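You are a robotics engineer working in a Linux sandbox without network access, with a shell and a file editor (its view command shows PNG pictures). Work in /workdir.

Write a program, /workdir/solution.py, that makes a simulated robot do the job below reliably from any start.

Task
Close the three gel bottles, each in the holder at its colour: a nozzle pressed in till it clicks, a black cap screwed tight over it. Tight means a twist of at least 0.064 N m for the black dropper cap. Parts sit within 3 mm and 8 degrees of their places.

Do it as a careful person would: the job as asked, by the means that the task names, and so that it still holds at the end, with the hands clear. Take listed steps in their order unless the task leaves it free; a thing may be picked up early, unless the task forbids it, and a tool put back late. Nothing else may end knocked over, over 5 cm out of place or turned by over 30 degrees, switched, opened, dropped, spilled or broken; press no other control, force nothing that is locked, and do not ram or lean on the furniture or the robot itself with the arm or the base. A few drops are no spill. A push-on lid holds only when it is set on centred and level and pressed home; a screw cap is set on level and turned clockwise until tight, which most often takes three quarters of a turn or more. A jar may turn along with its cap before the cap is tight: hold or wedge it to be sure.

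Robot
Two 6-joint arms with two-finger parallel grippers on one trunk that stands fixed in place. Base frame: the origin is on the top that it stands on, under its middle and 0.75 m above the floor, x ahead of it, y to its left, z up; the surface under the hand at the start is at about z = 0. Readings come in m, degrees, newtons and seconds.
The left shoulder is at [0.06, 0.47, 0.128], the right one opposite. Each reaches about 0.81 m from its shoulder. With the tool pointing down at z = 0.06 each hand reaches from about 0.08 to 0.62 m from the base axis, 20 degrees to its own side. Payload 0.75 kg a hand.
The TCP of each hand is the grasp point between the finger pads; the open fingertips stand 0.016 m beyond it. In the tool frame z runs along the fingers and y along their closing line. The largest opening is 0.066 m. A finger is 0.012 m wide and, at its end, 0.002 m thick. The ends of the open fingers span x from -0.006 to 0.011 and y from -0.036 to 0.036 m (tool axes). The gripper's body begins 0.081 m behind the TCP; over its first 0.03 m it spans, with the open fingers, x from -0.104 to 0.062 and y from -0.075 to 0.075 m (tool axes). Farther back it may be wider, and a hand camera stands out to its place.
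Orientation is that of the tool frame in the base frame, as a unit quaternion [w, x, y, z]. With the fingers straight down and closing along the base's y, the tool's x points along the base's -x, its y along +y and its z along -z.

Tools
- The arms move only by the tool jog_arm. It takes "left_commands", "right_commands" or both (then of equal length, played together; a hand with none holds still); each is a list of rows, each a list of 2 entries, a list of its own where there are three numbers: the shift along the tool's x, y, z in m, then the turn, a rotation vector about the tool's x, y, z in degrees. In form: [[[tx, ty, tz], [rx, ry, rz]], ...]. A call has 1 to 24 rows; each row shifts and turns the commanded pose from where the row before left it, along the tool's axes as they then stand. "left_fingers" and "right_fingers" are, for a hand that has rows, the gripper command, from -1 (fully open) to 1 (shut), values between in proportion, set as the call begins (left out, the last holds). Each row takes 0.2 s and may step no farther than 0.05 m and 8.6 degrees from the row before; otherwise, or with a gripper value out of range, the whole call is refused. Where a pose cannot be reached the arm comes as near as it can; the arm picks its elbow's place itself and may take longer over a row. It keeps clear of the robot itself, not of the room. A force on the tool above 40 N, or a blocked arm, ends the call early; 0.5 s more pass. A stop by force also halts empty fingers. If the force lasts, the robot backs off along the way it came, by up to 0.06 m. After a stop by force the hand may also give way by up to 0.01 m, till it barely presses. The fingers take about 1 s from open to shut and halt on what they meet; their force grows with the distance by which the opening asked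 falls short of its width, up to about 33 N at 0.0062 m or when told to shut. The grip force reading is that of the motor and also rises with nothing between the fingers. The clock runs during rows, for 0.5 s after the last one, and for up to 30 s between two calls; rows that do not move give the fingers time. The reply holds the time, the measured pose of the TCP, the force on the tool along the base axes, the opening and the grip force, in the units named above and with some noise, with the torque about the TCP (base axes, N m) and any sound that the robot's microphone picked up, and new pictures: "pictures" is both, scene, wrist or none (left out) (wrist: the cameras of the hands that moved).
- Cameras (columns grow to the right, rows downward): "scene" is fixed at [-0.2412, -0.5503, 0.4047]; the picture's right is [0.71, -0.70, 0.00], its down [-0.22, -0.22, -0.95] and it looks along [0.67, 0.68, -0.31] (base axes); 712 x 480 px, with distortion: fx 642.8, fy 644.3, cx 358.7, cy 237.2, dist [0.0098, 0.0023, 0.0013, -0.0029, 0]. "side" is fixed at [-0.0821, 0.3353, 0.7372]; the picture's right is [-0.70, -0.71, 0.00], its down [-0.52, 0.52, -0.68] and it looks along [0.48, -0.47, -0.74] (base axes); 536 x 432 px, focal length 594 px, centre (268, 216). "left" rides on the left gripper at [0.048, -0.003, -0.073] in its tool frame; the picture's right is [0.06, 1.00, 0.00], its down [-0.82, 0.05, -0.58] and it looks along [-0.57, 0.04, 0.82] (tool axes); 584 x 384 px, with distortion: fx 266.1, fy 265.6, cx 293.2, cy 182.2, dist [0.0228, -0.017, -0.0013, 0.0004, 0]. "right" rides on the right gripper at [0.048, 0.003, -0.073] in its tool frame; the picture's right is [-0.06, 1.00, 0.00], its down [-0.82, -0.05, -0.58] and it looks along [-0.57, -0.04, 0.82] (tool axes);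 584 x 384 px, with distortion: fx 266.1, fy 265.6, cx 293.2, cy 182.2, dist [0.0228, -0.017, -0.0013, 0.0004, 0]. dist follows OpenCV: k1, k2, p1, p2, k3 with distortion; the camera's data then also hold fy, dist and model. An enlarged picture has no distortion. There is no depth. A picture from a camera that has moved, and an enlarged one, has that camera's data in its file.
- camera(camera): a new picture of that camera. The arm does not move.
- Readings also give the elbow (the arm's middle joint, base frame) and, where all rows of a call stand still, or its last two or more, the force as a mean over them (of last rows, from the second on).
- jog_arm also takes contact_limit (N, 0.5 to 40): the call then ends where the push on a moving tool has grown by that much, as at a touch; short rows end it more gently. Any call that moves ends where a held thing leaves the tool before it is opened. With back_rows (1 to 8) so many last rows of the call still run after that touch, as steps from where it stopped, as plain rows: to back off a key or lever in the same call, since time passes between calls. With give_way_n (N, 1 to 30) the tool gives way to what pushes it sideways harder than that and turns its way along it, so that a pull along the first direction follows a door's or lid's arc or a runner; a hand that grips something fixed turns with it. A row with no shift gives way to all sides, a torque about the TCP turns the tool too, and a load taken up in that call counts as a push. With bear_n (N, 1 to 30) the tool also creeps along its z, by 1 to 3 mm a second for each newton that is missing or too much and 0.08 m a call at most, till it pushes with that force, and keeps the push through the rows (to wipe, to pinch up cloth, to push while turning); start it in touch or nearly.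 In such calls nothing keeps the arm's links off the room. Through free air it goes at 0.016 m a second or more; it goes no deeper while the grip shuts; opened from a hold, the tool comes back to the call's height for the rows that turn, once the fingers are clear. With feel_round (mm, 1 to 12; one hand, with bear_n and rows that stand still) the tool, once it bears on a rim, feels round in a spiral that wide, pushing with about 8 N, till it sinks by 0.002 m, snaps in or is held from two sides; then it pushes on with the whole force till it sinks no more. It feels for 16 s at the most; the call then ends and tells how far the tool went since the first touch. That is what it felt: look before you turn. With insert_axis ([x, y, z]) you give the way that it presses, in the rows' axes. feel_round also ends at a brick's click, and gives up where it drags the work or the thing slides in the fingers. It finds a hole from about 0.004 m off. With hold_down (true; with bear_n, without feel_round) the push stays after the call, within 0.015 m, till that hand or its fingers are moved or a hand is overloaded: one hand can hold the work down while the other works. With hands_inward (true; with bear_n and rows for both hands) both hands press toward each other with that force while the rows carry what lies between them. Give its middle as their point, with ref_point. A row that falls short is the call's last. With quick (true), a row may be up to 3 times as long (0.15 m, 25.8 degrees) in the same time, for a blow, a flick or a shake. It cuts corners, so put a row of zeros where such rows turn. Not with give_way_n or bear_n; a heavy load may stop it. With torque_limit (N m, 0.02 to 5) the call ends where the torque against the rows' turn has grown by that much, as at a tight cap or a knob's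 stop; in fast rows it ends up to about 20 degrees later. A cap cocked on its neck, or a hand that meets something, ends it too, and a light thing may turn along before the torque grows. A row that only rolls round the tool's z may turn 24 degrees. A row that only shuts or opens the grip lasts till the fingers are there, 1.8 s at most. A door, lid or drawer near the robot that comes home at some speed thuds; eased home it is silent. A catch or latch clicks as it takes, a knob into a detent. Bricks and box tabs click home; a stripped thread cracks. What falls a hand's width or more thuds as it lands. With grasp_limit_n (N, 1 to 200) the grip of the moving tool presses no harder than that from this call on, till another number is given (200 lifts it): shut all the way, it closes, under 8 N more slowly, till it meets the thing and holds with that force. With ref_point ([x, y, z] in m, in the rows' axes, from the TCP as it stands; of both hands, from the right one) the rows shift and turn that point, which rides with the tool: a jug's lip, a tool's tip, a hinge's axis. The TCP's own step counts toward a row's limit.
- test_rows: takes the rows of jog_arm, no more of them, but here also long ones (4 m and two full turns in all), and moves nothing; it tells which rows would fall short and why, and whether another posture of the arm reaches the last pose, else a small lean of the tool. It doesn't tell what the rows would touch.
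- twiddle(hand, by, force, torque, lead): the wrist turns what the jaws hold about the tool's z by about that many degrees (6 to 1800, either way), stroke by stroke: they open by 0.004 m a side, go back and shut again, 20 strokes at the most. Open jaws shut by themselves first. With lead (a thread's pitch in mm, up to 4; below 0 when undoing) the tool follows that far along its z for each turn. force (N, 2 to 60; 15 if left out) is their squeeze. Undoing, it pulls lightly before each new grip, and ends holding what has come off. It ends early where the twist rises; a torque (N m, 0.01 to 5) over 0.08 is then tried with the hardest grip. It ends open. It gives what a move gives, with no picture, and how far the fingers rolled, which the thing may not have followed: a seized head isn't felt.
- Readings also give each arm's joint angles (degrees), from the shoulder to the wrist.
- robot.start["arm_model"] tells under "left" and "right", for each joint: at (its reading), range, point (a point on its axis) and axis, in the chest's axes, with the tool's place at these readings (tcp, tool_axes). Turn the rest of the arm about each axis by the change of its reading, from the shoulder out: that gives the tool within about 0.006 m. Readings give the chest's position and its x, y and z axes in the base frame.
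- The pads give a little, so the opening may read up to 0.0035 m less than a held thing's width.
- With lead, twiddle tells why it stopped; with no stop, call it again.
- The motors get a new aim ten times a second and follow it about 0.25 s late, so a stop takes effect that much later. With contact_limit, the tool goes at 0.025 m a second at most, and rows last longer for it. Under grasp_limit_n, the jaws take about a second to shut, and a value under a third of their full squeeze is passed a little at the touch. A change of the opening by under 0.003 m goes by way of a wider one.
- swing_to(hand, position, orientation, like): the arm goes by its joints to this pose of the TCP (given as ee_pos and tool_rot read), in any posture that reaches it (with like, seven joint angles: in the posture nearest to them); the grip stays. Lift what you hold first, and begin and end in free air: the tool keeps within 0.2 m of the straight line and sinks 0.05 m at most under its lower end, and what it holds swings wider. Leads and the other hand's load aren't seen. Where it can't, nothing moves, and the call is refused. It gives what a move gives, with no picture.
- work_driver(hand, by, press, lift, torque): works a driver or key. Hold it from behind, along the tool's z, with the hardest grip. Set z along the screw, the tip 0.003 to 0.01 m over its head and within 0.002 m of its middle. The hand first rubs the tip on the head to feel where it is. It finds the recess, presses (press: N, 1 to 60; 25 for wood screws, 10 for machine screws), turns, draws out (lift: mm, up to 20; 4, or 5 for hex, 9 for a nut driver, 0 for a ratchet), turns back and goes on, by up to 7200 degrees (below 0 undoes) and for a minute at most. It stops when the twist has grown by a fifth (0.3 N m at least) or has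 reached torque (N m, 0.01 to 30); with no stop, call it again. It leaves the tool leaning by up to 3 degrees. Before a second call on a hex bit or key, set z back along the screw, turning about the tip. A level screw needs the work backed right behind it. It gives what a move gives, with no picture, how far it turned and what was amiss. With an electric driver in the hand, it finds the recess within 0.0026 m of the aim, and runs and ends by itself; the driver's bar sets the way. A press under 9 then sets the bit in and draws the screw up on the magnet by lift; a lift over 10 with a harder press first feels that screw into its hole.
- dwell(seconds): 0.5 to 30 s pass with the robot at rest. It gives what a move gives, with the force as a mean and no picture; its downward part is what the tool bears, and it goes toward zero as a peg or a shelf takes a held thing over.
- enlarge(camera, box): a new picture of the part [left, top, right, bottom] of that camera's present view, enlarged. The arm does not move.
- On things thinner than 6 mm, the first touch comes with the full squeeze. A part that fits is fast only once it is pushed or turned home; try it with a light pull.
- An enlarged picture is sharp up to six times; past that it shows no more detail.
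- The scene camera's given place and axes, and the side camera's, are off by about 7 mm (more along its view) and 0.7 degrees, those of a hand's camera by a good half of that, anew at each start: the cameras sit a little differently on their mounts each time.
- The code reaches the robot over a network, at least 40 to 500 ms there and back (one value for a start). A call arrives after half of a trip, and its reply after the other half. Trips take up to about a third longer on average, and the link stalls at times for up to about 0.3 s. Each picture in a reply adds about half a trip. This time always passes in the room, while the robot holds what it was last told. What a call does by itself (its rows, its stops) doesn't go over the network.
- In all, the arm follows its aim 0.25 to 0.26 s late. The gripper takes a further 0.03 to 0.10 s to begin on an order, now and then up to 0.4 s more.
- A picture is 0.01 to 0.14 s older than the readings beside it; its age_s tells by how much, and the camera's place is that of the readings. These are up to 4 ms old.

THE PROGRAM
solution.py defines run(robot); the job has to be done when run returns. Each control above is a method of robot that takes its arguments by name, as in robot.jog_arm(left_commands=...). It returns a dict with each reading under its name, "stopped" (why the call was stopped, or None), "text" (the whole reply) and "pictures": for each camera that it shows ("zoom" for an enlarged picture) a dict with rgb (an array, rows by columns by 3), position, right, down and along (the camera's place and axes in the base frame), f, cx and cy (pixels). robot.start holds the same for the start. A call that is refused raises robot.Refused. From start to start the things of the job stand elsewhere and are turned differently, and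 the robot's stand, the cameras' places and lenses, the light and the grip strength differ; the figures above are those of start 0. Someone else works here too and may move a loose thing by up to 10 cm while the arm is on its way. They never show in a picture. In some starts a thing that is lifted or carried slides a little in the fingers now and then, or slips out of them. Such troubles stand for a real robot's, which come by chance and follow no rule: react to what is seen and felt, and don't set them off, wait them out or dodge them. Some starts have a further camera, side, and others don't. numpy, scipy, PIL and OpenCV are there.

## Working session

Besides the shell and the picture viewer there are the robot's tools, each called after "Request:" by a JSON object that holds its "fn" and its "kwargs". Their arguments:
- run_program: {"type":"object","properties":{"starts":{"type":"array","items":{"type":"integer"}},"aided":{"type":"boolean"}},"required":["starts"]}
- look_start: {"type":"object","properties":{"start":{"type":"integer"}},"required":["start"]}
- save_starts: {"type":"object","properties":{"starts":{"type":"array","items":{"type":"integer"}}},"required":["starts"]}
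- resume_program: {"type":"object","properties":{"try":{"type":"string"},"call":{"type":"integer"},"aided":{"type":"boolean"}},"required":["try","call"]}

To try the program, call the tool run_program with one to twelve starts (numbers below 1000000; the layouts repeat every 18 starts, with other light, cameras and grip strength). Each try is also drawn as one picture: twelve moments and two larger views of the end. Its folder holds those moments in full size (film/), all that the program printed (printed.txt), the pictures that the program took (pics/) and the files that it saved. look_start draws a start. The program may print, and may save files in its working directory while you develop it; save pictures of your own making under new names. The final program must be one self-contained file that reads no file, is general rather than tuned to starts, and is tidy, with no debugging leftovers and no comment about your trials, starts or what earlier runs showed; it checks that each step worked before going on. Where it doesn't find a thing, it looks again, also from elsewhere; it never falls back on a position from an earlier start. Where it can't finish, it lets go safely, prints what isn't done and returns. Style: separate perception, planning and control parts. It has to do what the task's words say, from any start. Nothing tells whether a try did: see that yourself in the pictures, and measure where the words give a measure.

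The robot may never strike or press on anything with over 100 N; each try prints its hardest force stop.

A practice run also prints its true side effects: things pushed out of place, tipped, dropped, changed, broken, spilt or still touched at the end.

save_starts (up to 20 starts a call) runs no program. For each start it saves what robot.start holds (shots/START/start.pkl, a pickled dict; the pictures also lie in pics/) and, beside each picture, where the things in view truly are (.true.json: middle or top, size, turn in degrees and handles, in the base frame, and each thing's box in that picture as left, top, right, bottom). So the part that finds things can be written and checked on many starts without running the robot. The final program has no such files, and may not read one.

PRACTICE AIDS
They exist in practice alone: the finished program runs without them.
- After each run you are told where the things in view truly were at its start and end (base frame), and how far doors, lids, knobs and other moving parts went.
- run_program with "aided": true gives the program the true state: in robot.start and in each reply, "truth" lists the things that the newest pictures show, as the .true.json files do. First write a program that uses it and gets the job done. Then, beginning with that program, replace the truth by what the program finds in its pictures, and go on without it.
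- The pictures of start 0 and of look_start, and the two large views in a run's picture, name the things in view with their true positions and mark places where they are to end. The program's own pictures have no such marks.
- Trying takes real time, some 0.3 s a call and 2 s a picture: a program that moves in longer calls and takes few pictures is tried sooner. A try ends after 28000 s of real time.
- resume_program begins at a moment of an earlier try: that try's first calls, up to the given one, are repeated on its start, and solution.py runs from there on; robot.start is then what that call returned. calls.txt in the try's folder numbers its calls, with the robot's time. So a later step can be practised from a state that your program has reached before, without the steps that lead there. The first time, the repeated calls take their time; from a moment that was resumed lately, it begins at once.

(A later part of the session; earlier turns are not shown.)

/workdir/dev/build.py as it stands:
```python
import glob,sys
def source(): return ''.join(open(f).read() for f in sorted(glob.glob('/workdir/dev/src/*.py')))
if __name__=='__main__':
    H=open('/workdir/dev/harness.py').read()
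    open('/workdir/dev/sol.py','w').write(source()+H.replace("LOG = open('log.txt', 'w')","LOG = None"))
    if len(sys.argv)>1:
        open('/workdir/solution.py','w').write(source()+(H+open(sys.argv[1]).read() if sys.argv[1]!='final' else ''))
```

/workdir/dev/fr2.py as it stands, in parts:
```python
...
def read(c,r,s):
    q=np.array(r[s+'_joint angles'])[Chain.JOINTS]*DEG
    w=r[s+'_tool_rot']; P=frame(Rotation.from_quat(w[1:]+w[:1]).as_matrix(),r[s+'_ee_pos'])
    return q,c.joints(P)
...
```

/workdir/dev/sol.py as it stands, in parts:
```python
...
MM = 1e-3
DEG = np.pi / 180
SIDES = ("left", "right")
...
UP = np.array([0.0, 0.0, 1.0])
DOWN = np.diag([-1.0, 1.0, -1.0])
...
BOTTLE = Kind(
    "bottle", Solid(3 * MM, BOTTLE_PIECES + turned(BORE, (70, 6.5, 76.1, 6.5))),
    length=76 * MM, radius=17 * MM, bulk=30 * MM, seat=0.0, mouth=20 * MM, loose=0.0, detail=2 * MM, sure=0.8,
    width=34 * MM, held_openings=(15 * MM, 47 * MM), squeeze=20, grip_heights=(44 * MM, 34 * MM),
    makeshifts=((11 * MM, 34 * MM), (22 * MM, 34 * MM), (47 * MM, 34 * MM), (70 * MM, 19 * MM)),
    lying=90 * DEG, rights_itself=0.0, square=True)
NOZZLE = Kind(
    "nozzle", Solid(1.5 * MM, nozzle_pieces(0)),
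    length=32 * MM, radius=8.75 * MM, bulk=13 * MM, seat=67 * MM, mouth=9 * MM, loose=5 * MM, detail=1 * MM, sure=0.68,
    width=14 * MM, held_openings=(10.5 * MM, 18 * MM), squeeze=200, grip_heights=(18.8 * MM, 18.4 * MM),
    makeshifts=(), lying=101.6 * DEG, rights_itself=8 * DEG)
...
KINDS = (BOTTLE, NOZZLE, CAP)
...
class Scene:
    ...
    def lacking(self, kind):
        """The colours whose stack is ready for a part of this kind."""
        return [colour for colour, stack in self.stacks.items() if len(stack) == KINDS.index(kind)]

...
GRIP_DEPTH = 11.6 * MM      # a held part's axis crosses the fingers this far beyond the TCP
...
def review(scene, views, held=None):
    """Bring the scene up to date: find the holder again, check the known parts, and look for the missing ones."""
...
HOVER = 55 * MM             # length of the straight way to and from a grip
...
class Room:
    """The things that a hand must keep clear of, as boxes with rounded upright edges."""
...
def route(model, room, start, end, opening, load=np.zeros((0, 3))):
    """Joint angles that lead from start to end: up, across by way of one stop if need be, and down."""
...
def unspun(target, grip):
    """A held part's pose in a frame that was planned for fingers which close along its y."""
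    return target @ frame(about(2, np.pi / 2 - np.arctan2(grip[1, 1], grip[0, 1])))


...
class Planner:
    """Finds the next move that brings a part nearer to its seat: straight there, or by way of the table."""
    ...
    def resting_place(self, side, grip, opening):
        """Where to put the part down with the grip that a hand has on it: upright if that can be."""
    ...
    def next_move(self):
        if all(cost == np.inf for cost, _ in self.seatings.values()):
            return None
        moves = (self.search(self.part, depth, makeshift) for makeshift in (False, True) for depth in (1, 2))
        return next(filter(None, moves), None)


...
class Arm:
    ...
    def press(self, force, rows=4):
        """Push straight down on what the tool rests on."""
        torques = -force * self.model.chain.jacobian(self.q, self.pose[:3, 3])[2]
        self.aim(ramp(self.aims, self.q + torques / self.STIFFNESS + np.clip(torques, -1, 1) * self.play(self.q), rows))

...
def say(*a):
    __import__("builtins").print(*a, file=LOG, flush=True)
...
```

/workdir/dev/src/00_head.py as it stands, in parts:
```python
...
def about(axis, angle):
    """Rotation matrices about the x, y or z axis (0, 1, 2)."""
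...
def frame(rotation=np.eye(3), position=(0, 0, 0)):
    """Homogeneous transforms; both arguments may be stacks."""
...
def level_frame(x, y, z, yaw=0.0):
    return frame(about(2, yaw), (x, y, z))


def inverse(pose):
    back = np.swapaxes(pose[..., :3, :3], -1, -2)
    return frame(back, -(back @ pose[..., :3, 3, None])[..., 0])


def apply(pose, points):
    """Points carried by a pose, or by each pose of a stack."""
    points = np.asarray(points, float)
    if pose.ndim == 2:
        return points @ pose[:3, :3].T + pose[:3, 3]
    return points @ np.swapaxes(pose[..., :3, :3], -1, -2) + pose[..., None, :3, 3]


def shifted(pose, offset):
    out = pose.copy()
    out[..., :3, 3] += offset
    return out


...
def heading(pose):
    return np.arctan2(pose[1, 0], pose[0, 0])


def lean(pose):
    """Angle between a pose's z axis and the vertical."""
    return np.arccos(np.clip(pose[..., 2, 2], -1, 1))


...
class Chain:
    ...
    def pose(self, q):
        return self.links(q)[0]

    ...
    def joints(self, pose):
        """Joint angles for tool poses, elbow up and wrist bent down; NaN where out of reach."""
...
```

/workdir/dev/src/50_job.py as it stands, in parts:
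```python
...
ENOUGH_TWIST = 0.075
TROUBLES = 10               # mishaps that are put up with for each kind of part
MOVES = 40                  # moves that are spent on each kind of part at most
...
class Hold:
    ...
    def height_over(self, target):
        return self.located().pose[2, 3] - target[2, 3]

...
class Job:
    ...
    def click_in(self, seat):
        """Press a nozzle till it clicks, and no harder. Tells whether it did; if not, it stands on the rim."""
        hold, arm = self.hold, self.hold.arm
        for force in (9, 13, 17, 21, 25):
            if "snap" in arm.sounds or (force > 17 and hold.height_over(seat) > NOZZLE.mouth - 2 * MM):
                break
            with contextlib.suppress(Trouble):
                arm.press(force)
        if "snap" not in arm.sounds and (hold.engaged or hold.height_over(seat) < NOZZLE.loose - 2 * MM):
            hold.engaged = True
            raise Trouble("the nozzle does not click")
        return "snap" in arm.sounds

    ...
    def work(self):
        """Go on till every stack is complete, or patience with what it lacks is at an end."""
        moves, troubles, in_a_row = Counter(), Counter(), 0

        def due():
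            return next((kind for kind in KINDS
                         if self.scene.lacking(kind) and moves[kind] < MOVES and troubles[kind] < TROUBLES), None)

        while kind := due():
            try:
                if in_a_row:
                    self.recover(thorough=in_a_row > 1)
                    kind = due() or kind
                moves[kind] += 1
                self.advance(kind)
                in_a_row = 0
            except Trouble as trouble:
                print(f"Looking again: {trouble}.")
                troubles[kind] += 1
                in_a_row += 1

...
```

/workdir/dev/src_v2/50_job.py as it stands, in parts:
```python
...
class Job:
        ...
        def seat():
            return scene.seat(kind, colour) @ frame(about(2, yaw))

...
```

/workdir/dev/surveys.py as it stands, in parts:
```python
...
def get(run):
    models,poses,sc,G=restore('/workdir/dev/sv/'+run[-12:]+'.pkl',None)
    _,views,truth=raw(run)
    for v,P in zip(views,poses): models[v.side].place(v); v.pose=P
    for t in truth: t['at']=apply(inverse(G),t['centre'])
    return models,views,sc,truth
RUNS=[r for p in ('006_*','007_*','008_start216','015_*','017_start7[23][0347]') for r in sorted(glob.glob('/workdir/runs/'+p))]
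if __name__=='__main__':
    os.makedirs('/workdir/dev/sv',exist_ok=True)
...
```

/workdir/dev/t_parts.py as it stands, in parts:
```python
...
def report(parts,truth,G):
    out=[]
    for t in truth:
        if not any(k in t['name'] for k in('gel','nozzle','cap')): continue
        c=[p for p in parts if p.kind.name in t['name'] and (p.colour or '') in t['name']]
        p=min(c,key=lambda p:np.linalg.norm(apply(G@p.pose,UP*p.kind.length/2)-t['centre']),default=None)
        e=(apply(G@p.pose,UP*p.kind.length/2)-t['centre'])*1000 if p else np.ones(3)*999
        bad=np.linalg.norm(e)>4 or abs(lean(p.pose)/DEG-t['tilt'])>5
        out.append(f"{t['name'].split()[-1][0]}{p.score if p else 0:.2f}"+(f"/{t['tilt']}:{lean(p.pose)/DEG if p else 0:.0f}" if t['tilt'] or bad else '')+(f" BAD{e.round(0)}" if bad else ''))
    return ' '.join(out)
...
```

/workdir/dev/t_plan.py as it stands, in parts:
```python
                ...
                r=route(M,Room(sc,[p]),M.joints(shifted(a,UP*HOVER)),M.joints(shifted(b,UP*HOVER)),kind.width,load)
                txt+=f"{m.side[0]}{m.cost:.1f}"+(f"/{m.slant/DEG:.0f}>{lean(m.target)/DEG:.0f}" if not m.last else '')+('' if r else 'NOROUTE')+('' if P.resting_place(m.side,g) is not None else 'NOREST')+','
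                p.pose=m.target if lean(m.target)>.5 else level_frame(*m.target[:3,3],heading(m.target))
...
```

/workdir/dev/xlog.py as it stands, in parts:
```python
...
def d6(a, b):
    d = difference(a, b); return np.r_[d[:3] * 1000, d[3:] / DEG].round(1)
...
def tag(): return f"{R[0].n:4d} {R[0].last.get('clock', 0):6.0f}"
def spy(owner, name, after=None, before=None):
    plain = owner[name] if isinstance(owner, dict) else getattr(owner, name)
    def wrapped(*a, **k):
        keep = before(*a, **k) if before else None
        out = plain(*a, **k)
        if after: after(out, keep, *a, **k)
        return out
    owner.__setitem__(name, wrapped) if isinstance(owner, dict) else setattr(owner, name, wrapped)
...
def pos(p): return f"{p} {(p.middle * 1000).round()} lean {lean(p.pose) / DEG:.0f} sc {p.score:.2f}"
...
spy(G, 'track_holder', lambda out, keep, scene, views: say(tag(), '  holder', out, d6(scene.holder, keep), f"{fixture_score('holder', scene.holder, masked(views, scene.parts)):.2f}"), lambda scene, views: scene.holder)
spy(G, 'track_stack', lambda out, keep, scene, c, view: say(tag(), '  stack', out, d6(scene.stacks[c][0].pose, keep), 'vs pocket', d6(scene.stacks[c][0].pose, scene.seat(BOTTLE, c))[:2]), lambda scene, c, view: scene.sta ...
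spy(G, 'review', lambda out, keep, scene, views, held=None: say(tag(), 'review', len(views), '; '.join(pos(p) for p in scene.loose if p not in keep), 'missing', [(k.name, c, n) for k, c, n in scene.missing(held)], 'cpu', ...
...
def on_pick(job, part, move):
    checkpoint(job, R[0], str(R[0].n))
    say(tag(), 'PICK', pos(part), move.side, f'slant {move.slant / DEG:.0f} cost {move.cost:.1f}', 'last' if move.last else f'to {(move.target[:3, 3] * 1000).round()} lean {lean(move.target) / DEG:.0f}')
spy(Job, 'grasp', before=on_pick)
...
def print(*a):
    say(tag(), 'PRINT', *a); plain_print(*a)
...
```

```bash
cd /workdir; python3 - <<'E'
p='dev/src/50_job.py'; s=open(p).read()
def sub(old,new):
    global s
    assert s.count(old)==1,(s.count(old),old)
    s=s.replace(old,new)
sub('''        for force in (9, 13, 17, 21, 25):
            if "snap" in arm.sounds or (force > 17 and hold.height_over(seat) > NOZZLE.mouth - 2 * MM):
                break
            with contextlib.suppress(Trouble):
                arm.press(force)
''','''        with contextlib.suppress(Trouble):
            for force in (9, 13, 17, 21, 25):
                if "snap" in arm.sounds or (force > 17 and hold.height_over(seat) > NOZZLE.mouth - 2 * MM):
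                    break
                arm.press(force)
''')
sub('''            return next((kind for kind in KINDS
                         if self.scene.lacking(kind) and moves[kind] < MOVES and troubles[kind] < TROUBLES), None)
''','''            kinds = [kind for kind in KINDS
                     if self.scene.lacking(kind) and moves[kind] < MOVES and troubles[kind] < TROUBLES]
            return min(kinds, key=lambda kind: troubles[kind] // (TROUBLES // 2), default=None)
''')
sub('TROUBLES = 10 ','TROUBLES = 12 ')
sub('''        """Go on till every stack is complete, or patience with what it lacks is at an end."""''','''        """Go on till every stack is complete. A kind of part that gives much trouble is left for later."""''')
open(p,'w').write(s)
p='dev/xlog.py'; s=open(p).read()
sub("""f'slant {move.slant / DEG:.0f} cost {move.cost:.1f}'""","""f'slant {move.slant / DEG:.0f} h {apply(move.grip, UP * GRIP_DEPTH)[2] * 1000:.0f} op {move.opening * 1000:.0f} cost {move.cost:.1f}'""")
sub("""lambda out, keep, scene, c, view: say(tag(), '  stack', out, d6(scene.stacks[c][0].pose, keep), 'vs pocket', d6(scene.stacks[c][0].pose, scene.seat(BOTTLE, c))[:2])""","""lambda out, keep, scene, c, view: say(tag(), '  stack', out, d6(scene.stacks[c][0].pose, keep))""")
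s+='''
spy(G, 'absent', lambda out, keep, part, views, scene: out and say(tag(), 'ABSENT', pos(part)))
'''
open(p,'w').write(s)
E
python3 dev/build.py
cat > dev/t_sur.py <<'E'
from surveys import *
def report(parts,truth):
    out=[]
    for t in truth:
        if not any(k in t['name'] for k in('gel','nozzle','cap')): continue
        c=[p for p in parts if p.kind.name in t['name'] and (p.colour or '') in t['name']]
        p=min(c,key=lambda p:np.linalg.norm(apply(p.pose,UP*p.kind.length/2)-t['at']),default=None)
        e=(apply(p.pose,UP*p.kind.length/2)-t['at'])*1000 if p else np.ones(3)*999
        bad=np.linalg.norm(e)>4 or abs(lean(p.pose)/DEG-t['tilt'])>5
        out.append(f"{t['name'].split()[-1][0]}{p.score if p else 0:.2f}"+(f"/{t['tilt']}:{lean(p.pose)/DEG if p else 0:.0f}" if t['tilt'] or bad else '')+(f" BAD{e.round(0)}" if bad else ''))
    return ' '.join(out)
parked={s:frame(DOWN,(.24,g*.4,.26)) for s,g in zip(SIDES,(1,-1))}
def plan(models,sc):
    out=[]
    for kind in KINDS:
        for c,p in zip(sc.lacking(kind),[p for p in sc.loose if p.kind is kind]):
            c=p.colour or c; seat=sc.seat(kind,c); txt=kind.name[0]+':'; plain=p.upright
            for n in range(4):
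                P=Planner(models,sc,p,c,parked); m=P.next_move()
                if m is None: txt+='NONE'; plain=False; break
                g=frame(about(2,m.spin))@m.grip; T=unspun(m.target,g); a=p.pose@g; b=T@g; M=models[m.side]
                load=apply(inverse(g),kind.solid.corners[:,::4].reshape(-1,3))
                r=route(M,Room(sc,[p]),M.joints(shifted(a,UP*HOVER)),M.joints(shifted(b,UP*HOVER)),kind.width,load)
                x=('' if r else 'NOROUTE')+('' if P.resting_place(m.side,g,m.opening) is not None else 'NOREST')
                txt+=f"{m.side[0]}{m.cost:.1f}"+(f"/{m.slant/DEG:.0f}>{lean(m.target)/DEG:.0f}h{apply(g,UP*GRIP_DEPTH)[2]*1000:.0f}o{m.opening*1000:.0f}" if not m.last else '')+x+','
                p.pose=T if lean(T)>.5 else level_frame(*T[:3,3],heading(T))
                plain&=m.last and not x
                if m.last: break
            p.pose=seat; sc.loose.remove(p); sc.stacks[c].append(p)
            if not plain: out.append(txt)
    return ' '.join(out)
if __name__=='__main__':
  for run in RUNS[int(sys.argv[1])::2]:
    if not os.path.exists('/workdir/dev/sv/'+run[-12:]+'.pkl'): continue
    models,views,sc,truth=get(run); sc.loose=[]; t0=time.process_time()
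    review(sc,views)
    print(run[-3:],report(sc.loose,truth),'t',round(time.process_time()-t0),'||',plan(models,sc),flush=True)
E
cd dev; export OMP_NUM_THREADS=1; (timeout 560 python3 t_sur.py 0 > o1.txt 2>&1 & timeout 560 python3 t_sur.py 1 > o2.txt 2>&1; wait); cat o1.txt o2.txt
```

```text
108 b0.85 b0.93 b0.90 n0.82/102:100 n0.78 n0.69 c0.94/90:89 c0.98 c0.98 t 25 || b:l0.3/0>0h44o46,r0.1, b:l0.2/0>0h44o46,r0.2, n:r8.6/-120>102h21o26,l8.1/-60>8h21o26,r0.2, n:r0.4/-15>0h19o26,l0.2, c:r4.8/48>0h12o38,r0.6,
110 b0.83 b0.89/90:91 b0.91/90:91 n0.64 n0.63 n0.71 c0.88 c0.98 c0.98 t 47 || b:l2.4/-88>90h36o46,l3.4/-60>0h36o46,l0.2, b:l3.3/-48>0h36o46,l0.3,
112 b0.81 b0.86 b0.89 n0.73 n0.72 n0.78/77:77 c0.97 c0.97 c0.98 t 22 || n:l6.8/-104>102h21o26,l7.3/-60>0h21o26,l0.0, c:r1.3/0>0h12o38,l0.7, c:r1.3/0>0h12o38,l0.7,
114 b0.80 b0.88/90:90 b0.89 n0.62 n0.64 n0.65 c0.89 c0.98 c0.98 t 54 || b:r2.4/88>90h32o46,r3.4/48>0h32o46,l0.2, b:l0.2/0>0h44o46,r0.1, n:l0.1/0>0h19o26,r0.0,
116 b0.69/58:58 b0.89 b0.89 n0.67 n0.79/102:99 n0.68 c0.98 c0.98 c0.98 t 71 || b:l4.9/56>0h32o46,l0.3, n:r8.0/120>102h16o26,r8.8/-56>8h20o26,l0.0, c:r1.3/0>0h12o38,l1.6, c:r1.4/0>0h12o38,l2.1,
118 b0.78 b0.88 b0.87 n0.66 n0.70 n0.66 c0.88 c0.96/90:91 c0.97 t 45 || c:r5.1/44>0h12o38,r0.6,
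120 b0.82 b0.89 b0.86/90:91 n0.66 n0.65 n0.66 c0.98 c0.97 c0.98 t 43 || b:l3.2/-48>0h34o57,l0.2, c:r1.4/0>0h12o38,l0.7, c:r1.4/0>0h12o38,l0.7,
122 b0.85 b0.93 b0.90 n0.68 n0.77 n0.72 c0.98 c0.98 c0.98 t 14 || b:l0.2/0>0h44o46,r0.5,
109 b0.81 b0.89 b0.89/90:91 n0.69 n0.64 n0.59 c0.93/90:92 c0.98 c0.98 t 49 || b:l3.5/48>0h32o46,l0.5, c:r1.6/0>0h12o38,l0.7, c:r6.0/-60>0h16o38,r0.7,
111 b0.83 b0.92 b0.90 n0.71 n0.78/102:100 n0.70 c0.98 c0.94/90:93 c0.98 t 23 || n:r6.5/-108>102h21o26,r6.5/-60>0h21o26,r0.0, c:r5.5/44>0h12o38,r1.0,
113 b0.84 b0.92 b0.90 n0.73 n0.79 n0.72 c0.97/90:91 c0.98 c0.98 t 13 || c:l2.9/30>0h13o38,l0.7, c:r4.3/108>90h12o38,r5.0/40>0h12o38,r0.7,
115 b0.81 b0.94 b0.90/90:91 n0.74 n0.78/102:101 n0.70 c0.98 c0.98 c0.98 t 25 || b:l3.5/-48>0h36o46,l0.3, n:l6.2/108>102h16o26,l9.5/-60>8h21o26,l0.0, c:r2.0/-15>0h13o38,l0.7, c:r1.2/0>0h12o38,l1.0,
117 b0.87 b0.80/90:91 b0.89 n0.71 n0.70 n0.69 c0.82 c0.98 c0.98 t 36 || b:l3.2/-44>0h34o57,l0.1, c:l2.2/15>0h13o38,l0.7,
119 b0.87 b0.90 b0.92 n0.76 n0.73 n0.70 c0.89 c0.98 c0.98 t 64 || 
123 b0.89 b0.91 b0.93 n0.72 n0.72 n0.73 c0.98 c0.96/90:91 c0.98 t 62 || c:r1.3/0>0h12o38,l0.8, c:r5.1/44>0h12o38,r0.7,
125 b0.87 b0.89 b0.83 n0.68 n0.78 n0.73 c0.91 c0.98 c0.98 t 15 || n:r0.5/-15>0h19o26,l0.0, n:l0.2/0>0h19o26,r0.0, c:r1.3/0>0h12o38,l0.6,
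```

```bash
cd /workdir; python3 dev/build.py dev/xlog.py; cp -r dev/src dev/src_v5; python3 -c "import ast;ast.parse(open('solution.py').read())"
```

```text
(no output)
```

Request:
{"fn": "run_program", "kwargs": {"starts": [908,909,912,913,916,906,734,1081,1082,1087,1083,1090], "aided": true}}

```text
start 908: the program ran to its end; ended at 1521 s after 853 calls; force stops 0; side effects: none; picture: runs/021_start908/film.png
truly, at the start (base frame, m): bottle holder middle [0.255, 0.045, 0.022], turned 172.0 degrees; green gel bottle middle [0.474, 0.173, 0.033], turned 170.0 degrees; red gel bottle middle [0.198, 0.198, 0.047], turned -179.0 degrees; blue gel bottle middle [0.299, 0.263, 0.047], turned -95.0 degrees; dropper nozzle middle [0.437, 0.108, 0.016], turned 33.0 degrees; dropper nozzle middle [0.444, 0.023, 0.007], turned -97.0 degrees; dropper nozzle middle [0.336, -0.026, 0.025], turned -128.0 degrees; black dropper cap middle [0.161, -0.031, 0.031], turned -43.0 degrees; black dropper cap middle [0.287, -0.165, 0.031], turned 142.0 degrees; black dropper cap middle [0.384, -0.102, 0.031], turned -9.0 degrees; grey project board middle [0.289, 0.053, 0.011], turned -96.0 degrees; leaflet middle [0.584, 0.037, 0.133], turned -91.0 degrees
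truly, at the end (base frame, m): bottle holder middle [0.253, 0.052, 0.022], turned 172.0 degrees; green gel bottle middle [0.314, 0.039, 0.053], turned -100.0 degrees; red gel bottle middle [0.252, 0.048, 0.053], turned 170.0 degrees; blue gel bottle middle [0.191, 0.057, 0.053], turned -100.0 degrees; dropper nozzle middle [0.252, 0.048, 0.098], turned 142.0 degrees; dropper nozzle middle [0.191, 0.057, 0.098], turned -25.0 degrees; dropper nozzle middle [0.313, 0.039, 0.098], turned -91.0 degrees; black dropper cap middle [0.191, 0.057, 0.099], turned -34.0 degrees; black dropper cap middle [0.314, 0.039, 0.099], turned -168.0 degrees; black dropper cap middle [0.252, 0.048, 0.099], turned 9.0 degrees; blue painting t-shirt middle [0.322, -0.627, 0.044]; grey project board middle [0.288, 0.055, 0.011], turned -96.0 degrees
All three bottles are closed.

start 909: the program ran to its end; ended at 1823 s after 862 calls; force stops 0; side effects: none; picture: runs/021_start909/film.png
truly, at the start (base frame, m): bottle holder middle [0.226, 0.009, 0.022], turned 27.0 degrees; green gel bottle middle [0.324, 0.241, 0.047], turned 171.0 degrees; red gel bottle middle [0.07, 0.147, 0.022], turned -85.0 degrees; blue gel bottle middle [0.267, 0.267, 0.047], turned -89.0 degrees; dropper nozzle middle [0.377, 0.134, 0.025], turned 35.0 degrees; dropper nozzle middle [0.366, 0.055, 0.025], turned 152.0 degrees; dropper nozzle middle [0.368, -0.008, 0.025], turned 65.0 degrees; black dropper cap middle [0.075, -0.051, 0.022], turned -14.0 degrees; black dropper cap middle [0.265, -0.143, 0.031], turned -89.0 degrees; black dropper cap middle [0.298, -0.097, 0.031], turned -122.0 degrees; grey project board middle [0.261, 0.062, 0.011], turned -89.0 degrees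; leaflet middle [0.517, 0.117, 0.133], turned -92.0 degrees
truly, at the end (base frame, m): bottle holder middle [0.222, 0.006, 0.022], turned 28.0 degrees; green gel bottle middle [0.165, -0.019, 0.053], turned 116.0 degrees; red gel bottle middle [0.22, 0.01, 0.053], turned 116.0 degrees; blue gel bottle middle [0.275, 0.039, 0.053], turned -154.0 degrees; dropper nozzle middle [0.165, -0.019, 0.098], turned 83.0 degrees; dropper nozzle middle [0.275, 0.039, 0.098], turned -91.0 degrees; dropper nozzle middle [0.22, 0.01, 0.098], turned -1.0 degrees; black dropper cap middle [0.165, -0.019, 0.099], turned 163.0 degrees; black dropper cap middle [0.275, 0.039, 0.099], turned -26.0 degrees; black dropper cap middle [0.22, 0.01, 0.099], turned -109.0 degrees; blue painting t-shirt middle [0.272, -0.627, 0.044]; grey project board middle [0.26, 0.061, 0.011], turned -89.0 degrees; leaflet middle [0.517, 0.117, 0.133], turned -92.0 degrees
Looking again: the left arm stopped: stopped in row 8 (left hand): the held thing left the tool; the commanded pose is now the measured one.
All three bottles are closed.

start 912: the program ran to its end; ended at 1381 s after 772 calls; force stops 0; side effects: none; picture: runs/021_start912/film.png
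truly, at the start (base frame, m): bottle holder middle [0.256, 0.049, 0.022], turned 85.0 degrees; green gel bottle middle [0.404, 0.155, 0.047], turned -43.0 degrees; red gel bottle middle [0.189, 0.22, 0.047], turned 15.0 degrees; blue gel bottle middle [0.309, 0.315, 0.022], turned -178.0 degrees; dropper nozzle middle [0.339, 0.073, 0.025], turned -167.0 degrees; dropper nozzle middle [0.406, 0.025, 0.025], turned 153.0 degrees; dropper nozzle middle [0.348, -0.078, 0.025], turned 72.0 degrees; black dropper cap middle [0.214, -0.165, 0.031], turned -78.0 degrees; black dropper cap middle [0.324, -0.209, 0.031], turned 4.0 degrees; black dropper cap middle [0.375, -0.124, 0.031], turned -47.0 degrees; grey project board middle [0.293, 0.021, 0.011], turned -88.0 degrees; leaflet middle [0.549, 0.014, 0.133], turned -90.0 degrees
truly, at the end (base frame, m): bottle holder middle [0.253, 0.049, 0.022], turned 84.0 degrees; green gel bottle middle [0.243, -0.012, 0.053], turned -98.0 degrees; red gel bottle middle [0.249, 0.049, 0.053], turned -7.0 degrees; blue gel bottle middle [0.255, 0.111, 0.053], turned -98.0 degrees; dropper nozzle middle [0.249, 0.049, 0.098], turned 126.0 degrees; dropper nozzle middle [0.255, 0.111, 0.099], turned -111.0 degrees; dropper nozzle middle [0.243, -0.012, 0.098], turned 80.0 degrees; black dropper cap middle [0.243, -0.012, 0.099], turned -74.0 degrees; black dropper cap middle [0.255, 0.111, 0.099], turned 63.0 degrees; black dropper cap middle [0.249, 0.049, 0.099], turned -18.0 degrees; blue painting t-shirt middle [0.322, -0.677, 0.044]
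All three bottles are closed.

start 913: the program ran to its end; ended at 1550 s after 781 calls; force stops 0; side effects: none; picture: runs/021_start913/film.png
truly, at the start (base frame, m): bottle holder middle [0.156, 0.0, 0.022], turned -90.0 degrees; green gel bottle middle [0.327, 0.099, 0.047], turned -150.0 degrees; red gel bottle middle [0.091, 0.181, 0.047], turned -50.0 degrees; blue gel bottle middle [0.217, 0.238, 0.047], turned -16.0 degrees; dropper nozzle middle [0.32, 0.041, 0.025], turned 31.0 degrees; dropper nozzle middle [0.318, -0.011, 0.025], turned 100.0 degrees; dropper nozzle middle [0.238, -0.042, 0.025], turned 36.0 degrees; black dropper cap middle [0.175, -0.161, 0.031], turned -136.0 degrees; black dropper cap middle [0.205, -0.205, 0.031], turned -90.0 degrees; black dropper cap middle [0.359, -0.154, 0.019], turned 132.0 degrees; leaflet middle [0.47, 0.0, 0.133], turned -90.0 degrees; grey project board middle [0.205, 0.0, 0.011], turned -90.0 degrees
truly, at the end (base frame, m): bottle holder middle [0.155, 0.001, 0.022], turned -91.0 degrees; green gel bottle middle [0.159, 0.063, 0.053], turned 178.0 degrees; red gel bottle middle [0.159, 0.001, 0.053], turned -92.0 degrees; blue gel bottle middle [0.158, -0.061, 0.053], turned -93.0 degrees; dropper nozzle middle [0.159, 0.063, 0.098], turned 118.0 degrees; dropper nozzle middle [0.159, 0.001, 0.098], turned 24.0 degrees; dropper nozzle middle [0.158, -0.061, 0.099], turned 53.0 degrees; black dropper cap middle [0.158, -0.061, 0.099], turned -133.0 degrees; black dropper cap middle [0.159, 0.001, 0.099], turned -68.0 degrees; black dropper cap middle [0.159, 0.063, 0.099], turned 131.0 degrees; blue painting t-shirt middle [0.222, -0.677, 0.044]
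All three bottles are closed.

start 916: the program ran to its end; ended at 1364 s after 766 calls; force stops 0; side effects: none; picture: runs/021_start916/film.png
truly, at the start (base frame, m): bottle holder middle [0.202, -0.006, 0.022], turned -126.0 degrees; green gel bottle middle [0.404, 0.123, 0.047], turned 14.0 degrees; red gel bottle middle [0.257, 0.147, 0.047], turned -20.0 degrees; blue gel bottle middle [0.309, 0.224, 0.047], turned 12.0 degrees; dropper nozzle middle [0.331, 0.101, 0.025], turned -137.0 degrees; dropper nozzle middle [0.444, 0.009, 0.016], turned -18.0 degrees; dropper nozzle middle [0.363, -0.089, 0.025], turned -99.0 degrees; black dropper cap middle [0.251, -0.182, 0.031], turned 119.0 degrees; black dropper cap middle [0.268, -0.31, 0.022], turned -15.0 degrees; black dropper cap middle [0.457, -0.137, 0.013], turned -95.0 degrees; grey project board middle [0.305, 0.0, 0.011], turned -90.0 degrees; leaflet middle [0.572, -0.01, 0.133], turned -89.0 degrees
truly, at the end (base frame, m): bottle holder middle [0.2, -0.01, 0.022], turned -127.0 degrees; green gel bottle middle [0.24, 0.037, 0.053], turned -38.0 degrees; red gel bottle middle [0.203, -0.013, 0.053], turned -38.0 degrees; blue gel bottle middle [0.166, -0.062, 0.053], turned -39.0 degrees; dropper nozzle middle [0.24, 0.037, 0.098], turned -145.0 degrees; dropper nozzle middle [0.166, -0.062, 0.098], turned 31.0 degrees; dropper nozzle middle [0.203, -0.013, 0.098], turned -71.0 degrees; black dropper cap middle [0.166, -0.062, 0.099], turned 126.0 degrees; black dropper cap middle [0.203, -0.013, 0.099], turned 26.0 degrees; black dropper cap middle [0.24, 0.037, 0.099], turned 67.0 degrees; blue painting t-shirt middle [0.322, -0.677, 0.044]
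All three bottles are closed.

start 906: the program ran to its end; ended at 1712 s after 847 calls; force stops 0; side effects: none; picture: runs/021_start906/film.png
truly, at the start (base frame, m): bottle holder middle [0.259, -0.025, 0.022], turned -89.0 degrees; green gel bottle middle [0.394, 0.14, 0.047], turned -98.0 degrees; red gel bottle middle [0.117, 0.072, 0.017], turned -156.0 degrees; blue gel bottle middle [0.307, 0.161, 0.047], turned -11.0 degrees; dropper nozzle middle [0.359, 0.073, 0.025], turned -88.0 degrees; dropper nozzle middle [0.418, -0.029, 0.025], turned 151.0 degrees; dropper nozzle middle [0.342, -0.077, 0.025], turned -123.0 degrees; black dropper cap middle [0.189, -0.124, 0.031], turned -121.0 degrees; black dropper cap middle [0.312, -0.229, 0.031], turned -89.0 degrees; black dropper cap middle [0.361, -0.143, 0.031], turned -99.0 degrees; grey project board middle [0.308, -0.024, 0.011], turned -89.0 degrees; leaflet middle [0.564, -0.044, 0.133], turned -92.0 degrees
truly, at the end (base frame, m): bottle holder middle [0.254, -0.031, 0.022], turned -89.0 degrees; green gel bottle middle [0.258, 0.031, 0.053], turned 179.0 degrees; red gel bottle middle [0.258, -0.031, 0.053], turned 178.0 degrees; blue gel bottle middle [0.259, -0.093, 0.053], turned -91.0 degrees; dropper nozzle middle [0.258, 0.031, 0.098], turned -61.0 degrees; dropper nozzle middle [0.258, -0.031, 0.098], turned 28.0 degrees; dropper nozzle middle [0.259, -0.093, 0.098], turned -125.0 degrees; black dropper cap middle [0.259, -0.093, 0.099], turned -121.0 degrees; black dropper cap middle [0.258, 0.031, 0.099], turned -76.0 degrees; black dropper cap middle [0.258, -0.031, 0.099], turned -85.0 degrees; blue painting t-shirt middle [0.322, -0.677,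 0.044]
Looking again: the right arm stopped: stopped in row 8 (right hand): the held thing left the tool; the commanded pose is now the measured one.
Looking again: the left arm stopped: stopped in row 8 (left hand): the held thing left the tool; the commanded pose is now the measured one.
All three bottles are closed.

start 734: the program ran to its end; ended at 1221 s after 708 calls; force stops 0; side effects: none; picture: runs/021_start734/film.png
truly, at the start (base frame, m): bottle holder middle [0.19, -0.079, 0.022], turned -151.0 degrees; green gel bottle middle [0.345, 0.044, 0.047], turned -109.0 degrees; red gel bottle middle [0.21, 0.074, 0.047], turned 7.0 degrees; blue gel bottle middle [0.248, 0.173, 0.047], turned 80.0 degrees; dropper nozzle middle [0.376, -0.038, 0.025], turned 138.0 degrees; dropper nozzle middle [0.331, -0.063, 0.028], turned -86.0 degrees; dropper nozzle middle [0.36, -0.095, 0.025], turned 79.0 degrees; black dropper cap middle [0.251, -0.203, 0.031], turned 37.0 degrees; black dropper cap middle [0.293, -0.266, 0.031], turned -92.0 degrees; black dropper cap middle [0.354, -0.246, 0.031], turned -68.0 degrees; grey project board middle [0.251, -0.069, 0.011], turned -86.0 degrees; leaflet middle [0.525, -0.038, 0.133], turned -92.0 degrees
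truly, at the end (base frame, m): bottle holder middle [0.188, -0.082, 0.022], turned -151.0 degrees; green gel bottle middle [0.244, -0.056, 0.053], turned -153.0 degrees; red gel bottle middle [0.19, -0.086, 0.053], turned -153.0 degrees; blue gel bottle middle [0.136, -0.116, 0.053], turned 27.0 degrees; dropper nozzle middle [0.136, -0.116, 0.098], turned 148.0 degrees; dropper nozzle middle [0.244, -0.056, 0.098], turned -74.0 degrees; dropper nozzle middle [0.19, -0.086, 0.098], turned 148.0 degrees; black dropper cap middle [0.19, -0.086, 0.099], turned 55.0 degrees; black dropper cap middle [0.244, -0.056, 0.099], turned -60.0 degrees; black dropper cap middle [0.136, -0.116, 0.099], turned -40.0 degrees; blue painting t-shirt middle [0.272, -0.727, 0.044]; grey project board middle [0.251, -0.07, 0.011], turned -86.0 degrees
All three bottles are closed.

start 1081: the program ran to its end; ended at 1446 s after 776 calls; force stops 0; side effects: none; picture: runs/021_start1081/film.png
truly, at the start (base frame, m): bottle holder middle [0.261, 0.025, 0.022], turned -92.0 degrees; green gel bottle middle [0.345, 0.221, 0.047], turned 177.0 degrees; red gel bottle middle [0.193, 0.114, 0.047], turned 43.0 degrees; blue gel bottle middle [0.289, 0.339, 0.017], turned 20.0 degrees; dropper nozzle middle [0.415, 0.079, 0.025], turned 68.0 degrees; dropper nozzle middle [0.339, 0.04, 0.025], turned -75.0 degrees; dropper nozzle middle [0.444, -0.041, 0.016], turned 73.0 degrees; black dropper cap middle [0.153, -0.045, 0.012], turned 108.0 degrees; black dropper cap middle [0.282, -0.153, 0.031], turned 39.0 degrees; black dropper cap middle [0.393, -0.116, 0.031], turned -115.0 degrees; grey project board middle [0.31, 0.024, 0.011], turned -92.0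 degrees; leaflet middle [0.581, -0.014, 0.133], turned -90.0 degrees
truly, at the end (base frame, m): bottle holder middle [0.261, 0.029, 0.022], turned -92.0 degrees; green gel bottle middle [0.267, 0.091, 0.053], turned 86.0 degrees; red gel bottle middle [0.265, 0.029, 0.053], turned -4.0 degrees; blue gel bottle middle [0.263, -0.033, 0.053], turned 176.0 degrees; dropper nozzle middle [0.267, 0.091, 0.098], turned 8.0 degrees; dropper nozzle middle [0.265, 0.029, 0.098], turned -79.0 degrees; dropper nozzle middle [0.263, -0.033, 0.098], turned -34.0 degrees; black dropper cap middle [0.267, 0.091, 0.099], turned -23.0 degrees; black dropper cap middle [0.263, -0.033, 0.099], turned 56.0 degrees; black dropper cap middle [0.265, 0.029, 0.099], turned -70.0 degrees; blue painting t-shirt middle [0.322, -0.627, 0.044]
Looking again: the left arm stopped: stopped in row 21 (left hand): the held thing left the tool; the commanded pose is now the measured one.
All three bottles are closed.

start 1082: the program ran to its end; ended at 1643 s after 863 calls; force stops 0; side effects: none; picture: runs/021_start1082/film.png
truly, at the start (base frame, m): bottle holder middle [0.18, -0.009, 0.022], turned -10.0 degrees; green gel bottle middle [0.321, 0.107, 0.047], turned -170.0 degrees; red gel bottle middle [0.087, 0.13, 0.017], turned -168.0 degrees; blue gel bottle middle [0.285, 0.284, 0.017], turned -105.0 degrees; dropper nozzle middle [0.368, 0.06, 0.025], turned -22.0 degrees; dropper nozzle middle [0.384, 0.018, 0.025], turned 173.0 degrees; dropper nozzle middle [0.281, -0.086, 0.025], turned -157.0 degrees; black dropper cap middle [0.126, -0.102, 0.031], turned 31.0 degrees; black dropper cap middle [0.254, -0.185, 0.031], turned -169.0 degrees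; black dropper cap middle [0.306, -0.163, 0.031], turned -94.0 degrees; grey project board middle [0.255, -0.019, 0.011], turned -94.0 degrees; leaflet middle [0.532, 0.034, 0.133], turned -90.0 degrees
truly, at the end (base frame, m): bottle holder middle [0.179, -0.012, 0.022], turned -11.0 degrees; green gel bottle middle [0.119, 0.003, 0.053], turned 167.0 degrees; red gel bottle middle [0.179, -0.008, 0.053], turned -13.0 degrees; blue gel bottle middle [0.24, -0.02, 0.053], turned -103.0 degrees; dropper nozzle middle [0.179, -0.008, 0.098], turned -21.0 degrees; dropper nozzle middle [0.119, 0.003, 0.098], turned 179.0 degrees; dropper nozzle middle [0.24, -0.02, 0.098], turned -163.0 degrees; black dropper cap middle [0.119, 0.003, 0.099], turned -7.0 degrees; black dropper cap middle [0.179, -0.008, 0.099], turned -149.0 degrees; black dropper cap middle [0.24, -0.02, 0.099], turned -82.0 degrees; blue painting t-shirt middle [0.272, -0.727, 0.044]
Looking again: the left arm stopped: stopped in row 8 (left hand): the held thing left the tool; the commanded pose is now the measured one.
Looking again: the left arm stopped: stopped in row 8 (left hand): the held thing left the tool; the commanded pose is now the measured one.
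All three bottles are closed.

start 1087: the program ran to its end; ended at 1618 s after 832 calls; force stops 0; side effects: none; picture: runs/021_start1087/film.png
truly, at the start (base frame, m): bottle holder middle [0.267, 0.128, 0.022], turned -93.0 degrees; green gel bottle middle [0.438, 0.243, 0.047], turned -172.0 degrees; red gel bottle middle [0.248, 0.318, 0.047], turned 81.0 degrees; blue gel bottle middle [0.482, 0.423, 0.017], turned -167.0 degrees; dropper nozzle middle [0.444, 0.14, 0.025], turned -101.0 degrees; dropper nozzle middle [0.468, 0.098, 0.007], turned -80.0 degrees; dropper nozzle middle [0.438, 0.066, 0.025], turned 118.0 degrees; black dropper cap middle [0.276, -0.019, 0.031], turned -179.0 degrees; black dropper cap middle [0.331, -0.08, 0.031], turned -96.0 degrees; black dropper cap middle [0.436, -0.048, 0.031], turned -47.0 degrees; grey project board middle [0.316, 0.125, 0.011], turned -93.0 degrees; leaflet middle [0.581, 0.111, 0.133], turned -89.0 degrees
truly, at the end (base frame, m): bottle holder middle [0.263, 0.132, 0.022], turned -93.0 degrees; green gel bottle middle [0.27, 0.194, 0.053], turned 86.0 degrees; red gel bottle middle [0.267, 0.132, 0.053], turned -5.0 degrees; blue gel bottle middle [0.264, 0.07, 0.053], turned 175.0 degrees; dropper nozzle middle [0.267, 0.132, 0.098], turned -119.0 degrees; dropper nozzle middle [0.27, 0.194, 0.098], turned 160.0 degrees; dropper nozzle middle [0.264, 0.07, 0.098], turned 98.0 degrees; black dropper cap middle [0.264, 0.07, 0.099], turned 178.0 degrees; black dropper cap middle [0.267, 0.132, 0.099], turned -55.0 degrees; black dropper cap middle [0.27, 0.194, 0.099], turned 32.0 degrees; blue painting t-shirt middle [0.322, -0.577, 0.044]; grey project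 board middle [0.315, 0.127, 0.011], turned -93.0 degrees
All three bottles are closed.

start 1083: the program ran to its end; ended at 1565 s after 823 calls; force stops 0; side effects: none; picture: runs/021_start1083/film.png
truly, at the start (base frame, m): bottle holder middle [0.188, -0.002, 0.022], turned 35.0 degrees; green gel bottle middle [0.307, 0.141, 0.047], turned 86.0 degrees; red gel bottle middle [0.133, 0.152, 0.047], turned 91.0 degrees; blue gel bottle middle [0.236, 0.321, 0.038], turned 167.0 degrees; dropper nozzle middle [0.377, 0.043, 0.025], turned 81.0 degrees; dropper nozzle middle [0.377, -0.005, 0.016], turned -85.0 degrees; dropper nozzle middle [0.339, -0.07, 0.028], turned -86.0 degrees; black dropper cap middle [0.148, -0.172, 0.031], turned 145.0 degrees; black dropper cap middle [0.234, -0.303, 0.012], turned 179.0 degrees; black dropper cap middle [0.325, -0.142, 0.031], turned 44.0 degrees; leaflet middle [0.52, 0.018, 0.133], turned -90.0 degrees; grey project board middle [0.256, -0.028, 0.011], turned -86.0 degrees
truly, at the end (base frame, m): bottle holder middle [0.186, -0.002, 0.022], turned 34.0 degrees; green gel bottle middle [0.133, -0.033, 0.053], turned 32.0 degrees; red gel bottle middle [0.184, 0.001, 0.053], turned 123.0 degrees; blue gel bottle middle [0.235, 0.036, 0.053], turned 32.0 degrees; dropper nozzle middle [0.235, 0.036, 0.098], turned 66.0 degrees; dropper nozzle middle [0.133, -0.033, 0.098], turned 107.0 degrees; dropper nozzle middle [0.184, 0.001, 0.098], turned -68.0 degrees; black dropper cap middle [0.133, -0.033, 0.099], turned 150.0 degrees; black dropper cap middle [0.184, 0.001, 0.099], turned 37.0 degrees; black dropper cap middle [0.235, 0.036, 0.099], turned 61.0 degrees; blue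 painting t-shirt middle [0.272, -0.677, 0.044]
All three bottles are closed.

start 1090: the program ran to its end; ended at 1365 s after 751 calls; force stops 0; side effects: none; picture: runs/021_start1090/film.png
truly, at the start (base frame, m): bottle holder middle [0.18, -0.009, 0.022], turned 6.0 degrees; green gel bottle middle [0.343, 0.185, 0.047], turned -39.0 degrees; red gel bottle middle [0.209, 0.183, 0.047], turned -9.0 degrees; blue gel bottle middle [0.271, 0.241, 0.047], turned 89.0 degrees; dropper nozzle middle [0.355, 0.126, 0.025], turned -72.0 degrees; dropper nozzle middle [0.302, 0.023, 0.025], turned -140.0 degrees; dropper nozzle middle [0.322, -0.024, 0.025], turned 30.0 degrees; black dropper cap middle [0.15, -0.115, 0.031], turned -46.0 degrees; black dropper cap middle [0.251, -0.229, 0.012], turned 1.0 degrees; black dropper cap middle [0.37, -0.108, 0.031], turned -2.0 degrees; leaflet middle [0.5, 0.125, 0.133], turned -91.0 degrees; grey project board middle [0.251, 0.053, 0.011], turned -89.0 degrees
truly, at the end (base frame, m): bottle holder middle [0.179, -0.009, 0.022], turned 7.0 degrees; green gel bottle middle [0.117, -0.013, 0.053], turned 5.0 degrees; red gel bottle middle [0.178, -0.005, 0.053], turned 5.0 degrees; blue gel bottle middle [0.24, 0.002, 0.053], turned -175.0 degrees; dropper nozzle middle [0.117, -0.013, 0.099], turned -21.0 degrees; dropper nozzle middle [0.24, 0.002, 0.098], turned 151.0 degrees; dropper nozzle middle [0.178, -0.006, 0.098], turned 4.0 degrees; black dropper cap middle [0.117, -0.013, 0.099], turned -41.0 degrees; black dropper cap middle [0.178, -0.005, 0.099], turned -115.0 degrees; black dropper cap middle [0.24, 0.002, 0.099], turned 11.0 degrees; blue painting t-shirt middle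 [0.272, -0.627, 0.044]; leaflet middle [0.5, 0.125, 0.133], turned -91.0 degrees; grey project board middle [0.251, 0.053, 0.011], turned -89.0 degrees
All three bottles are closed.
```

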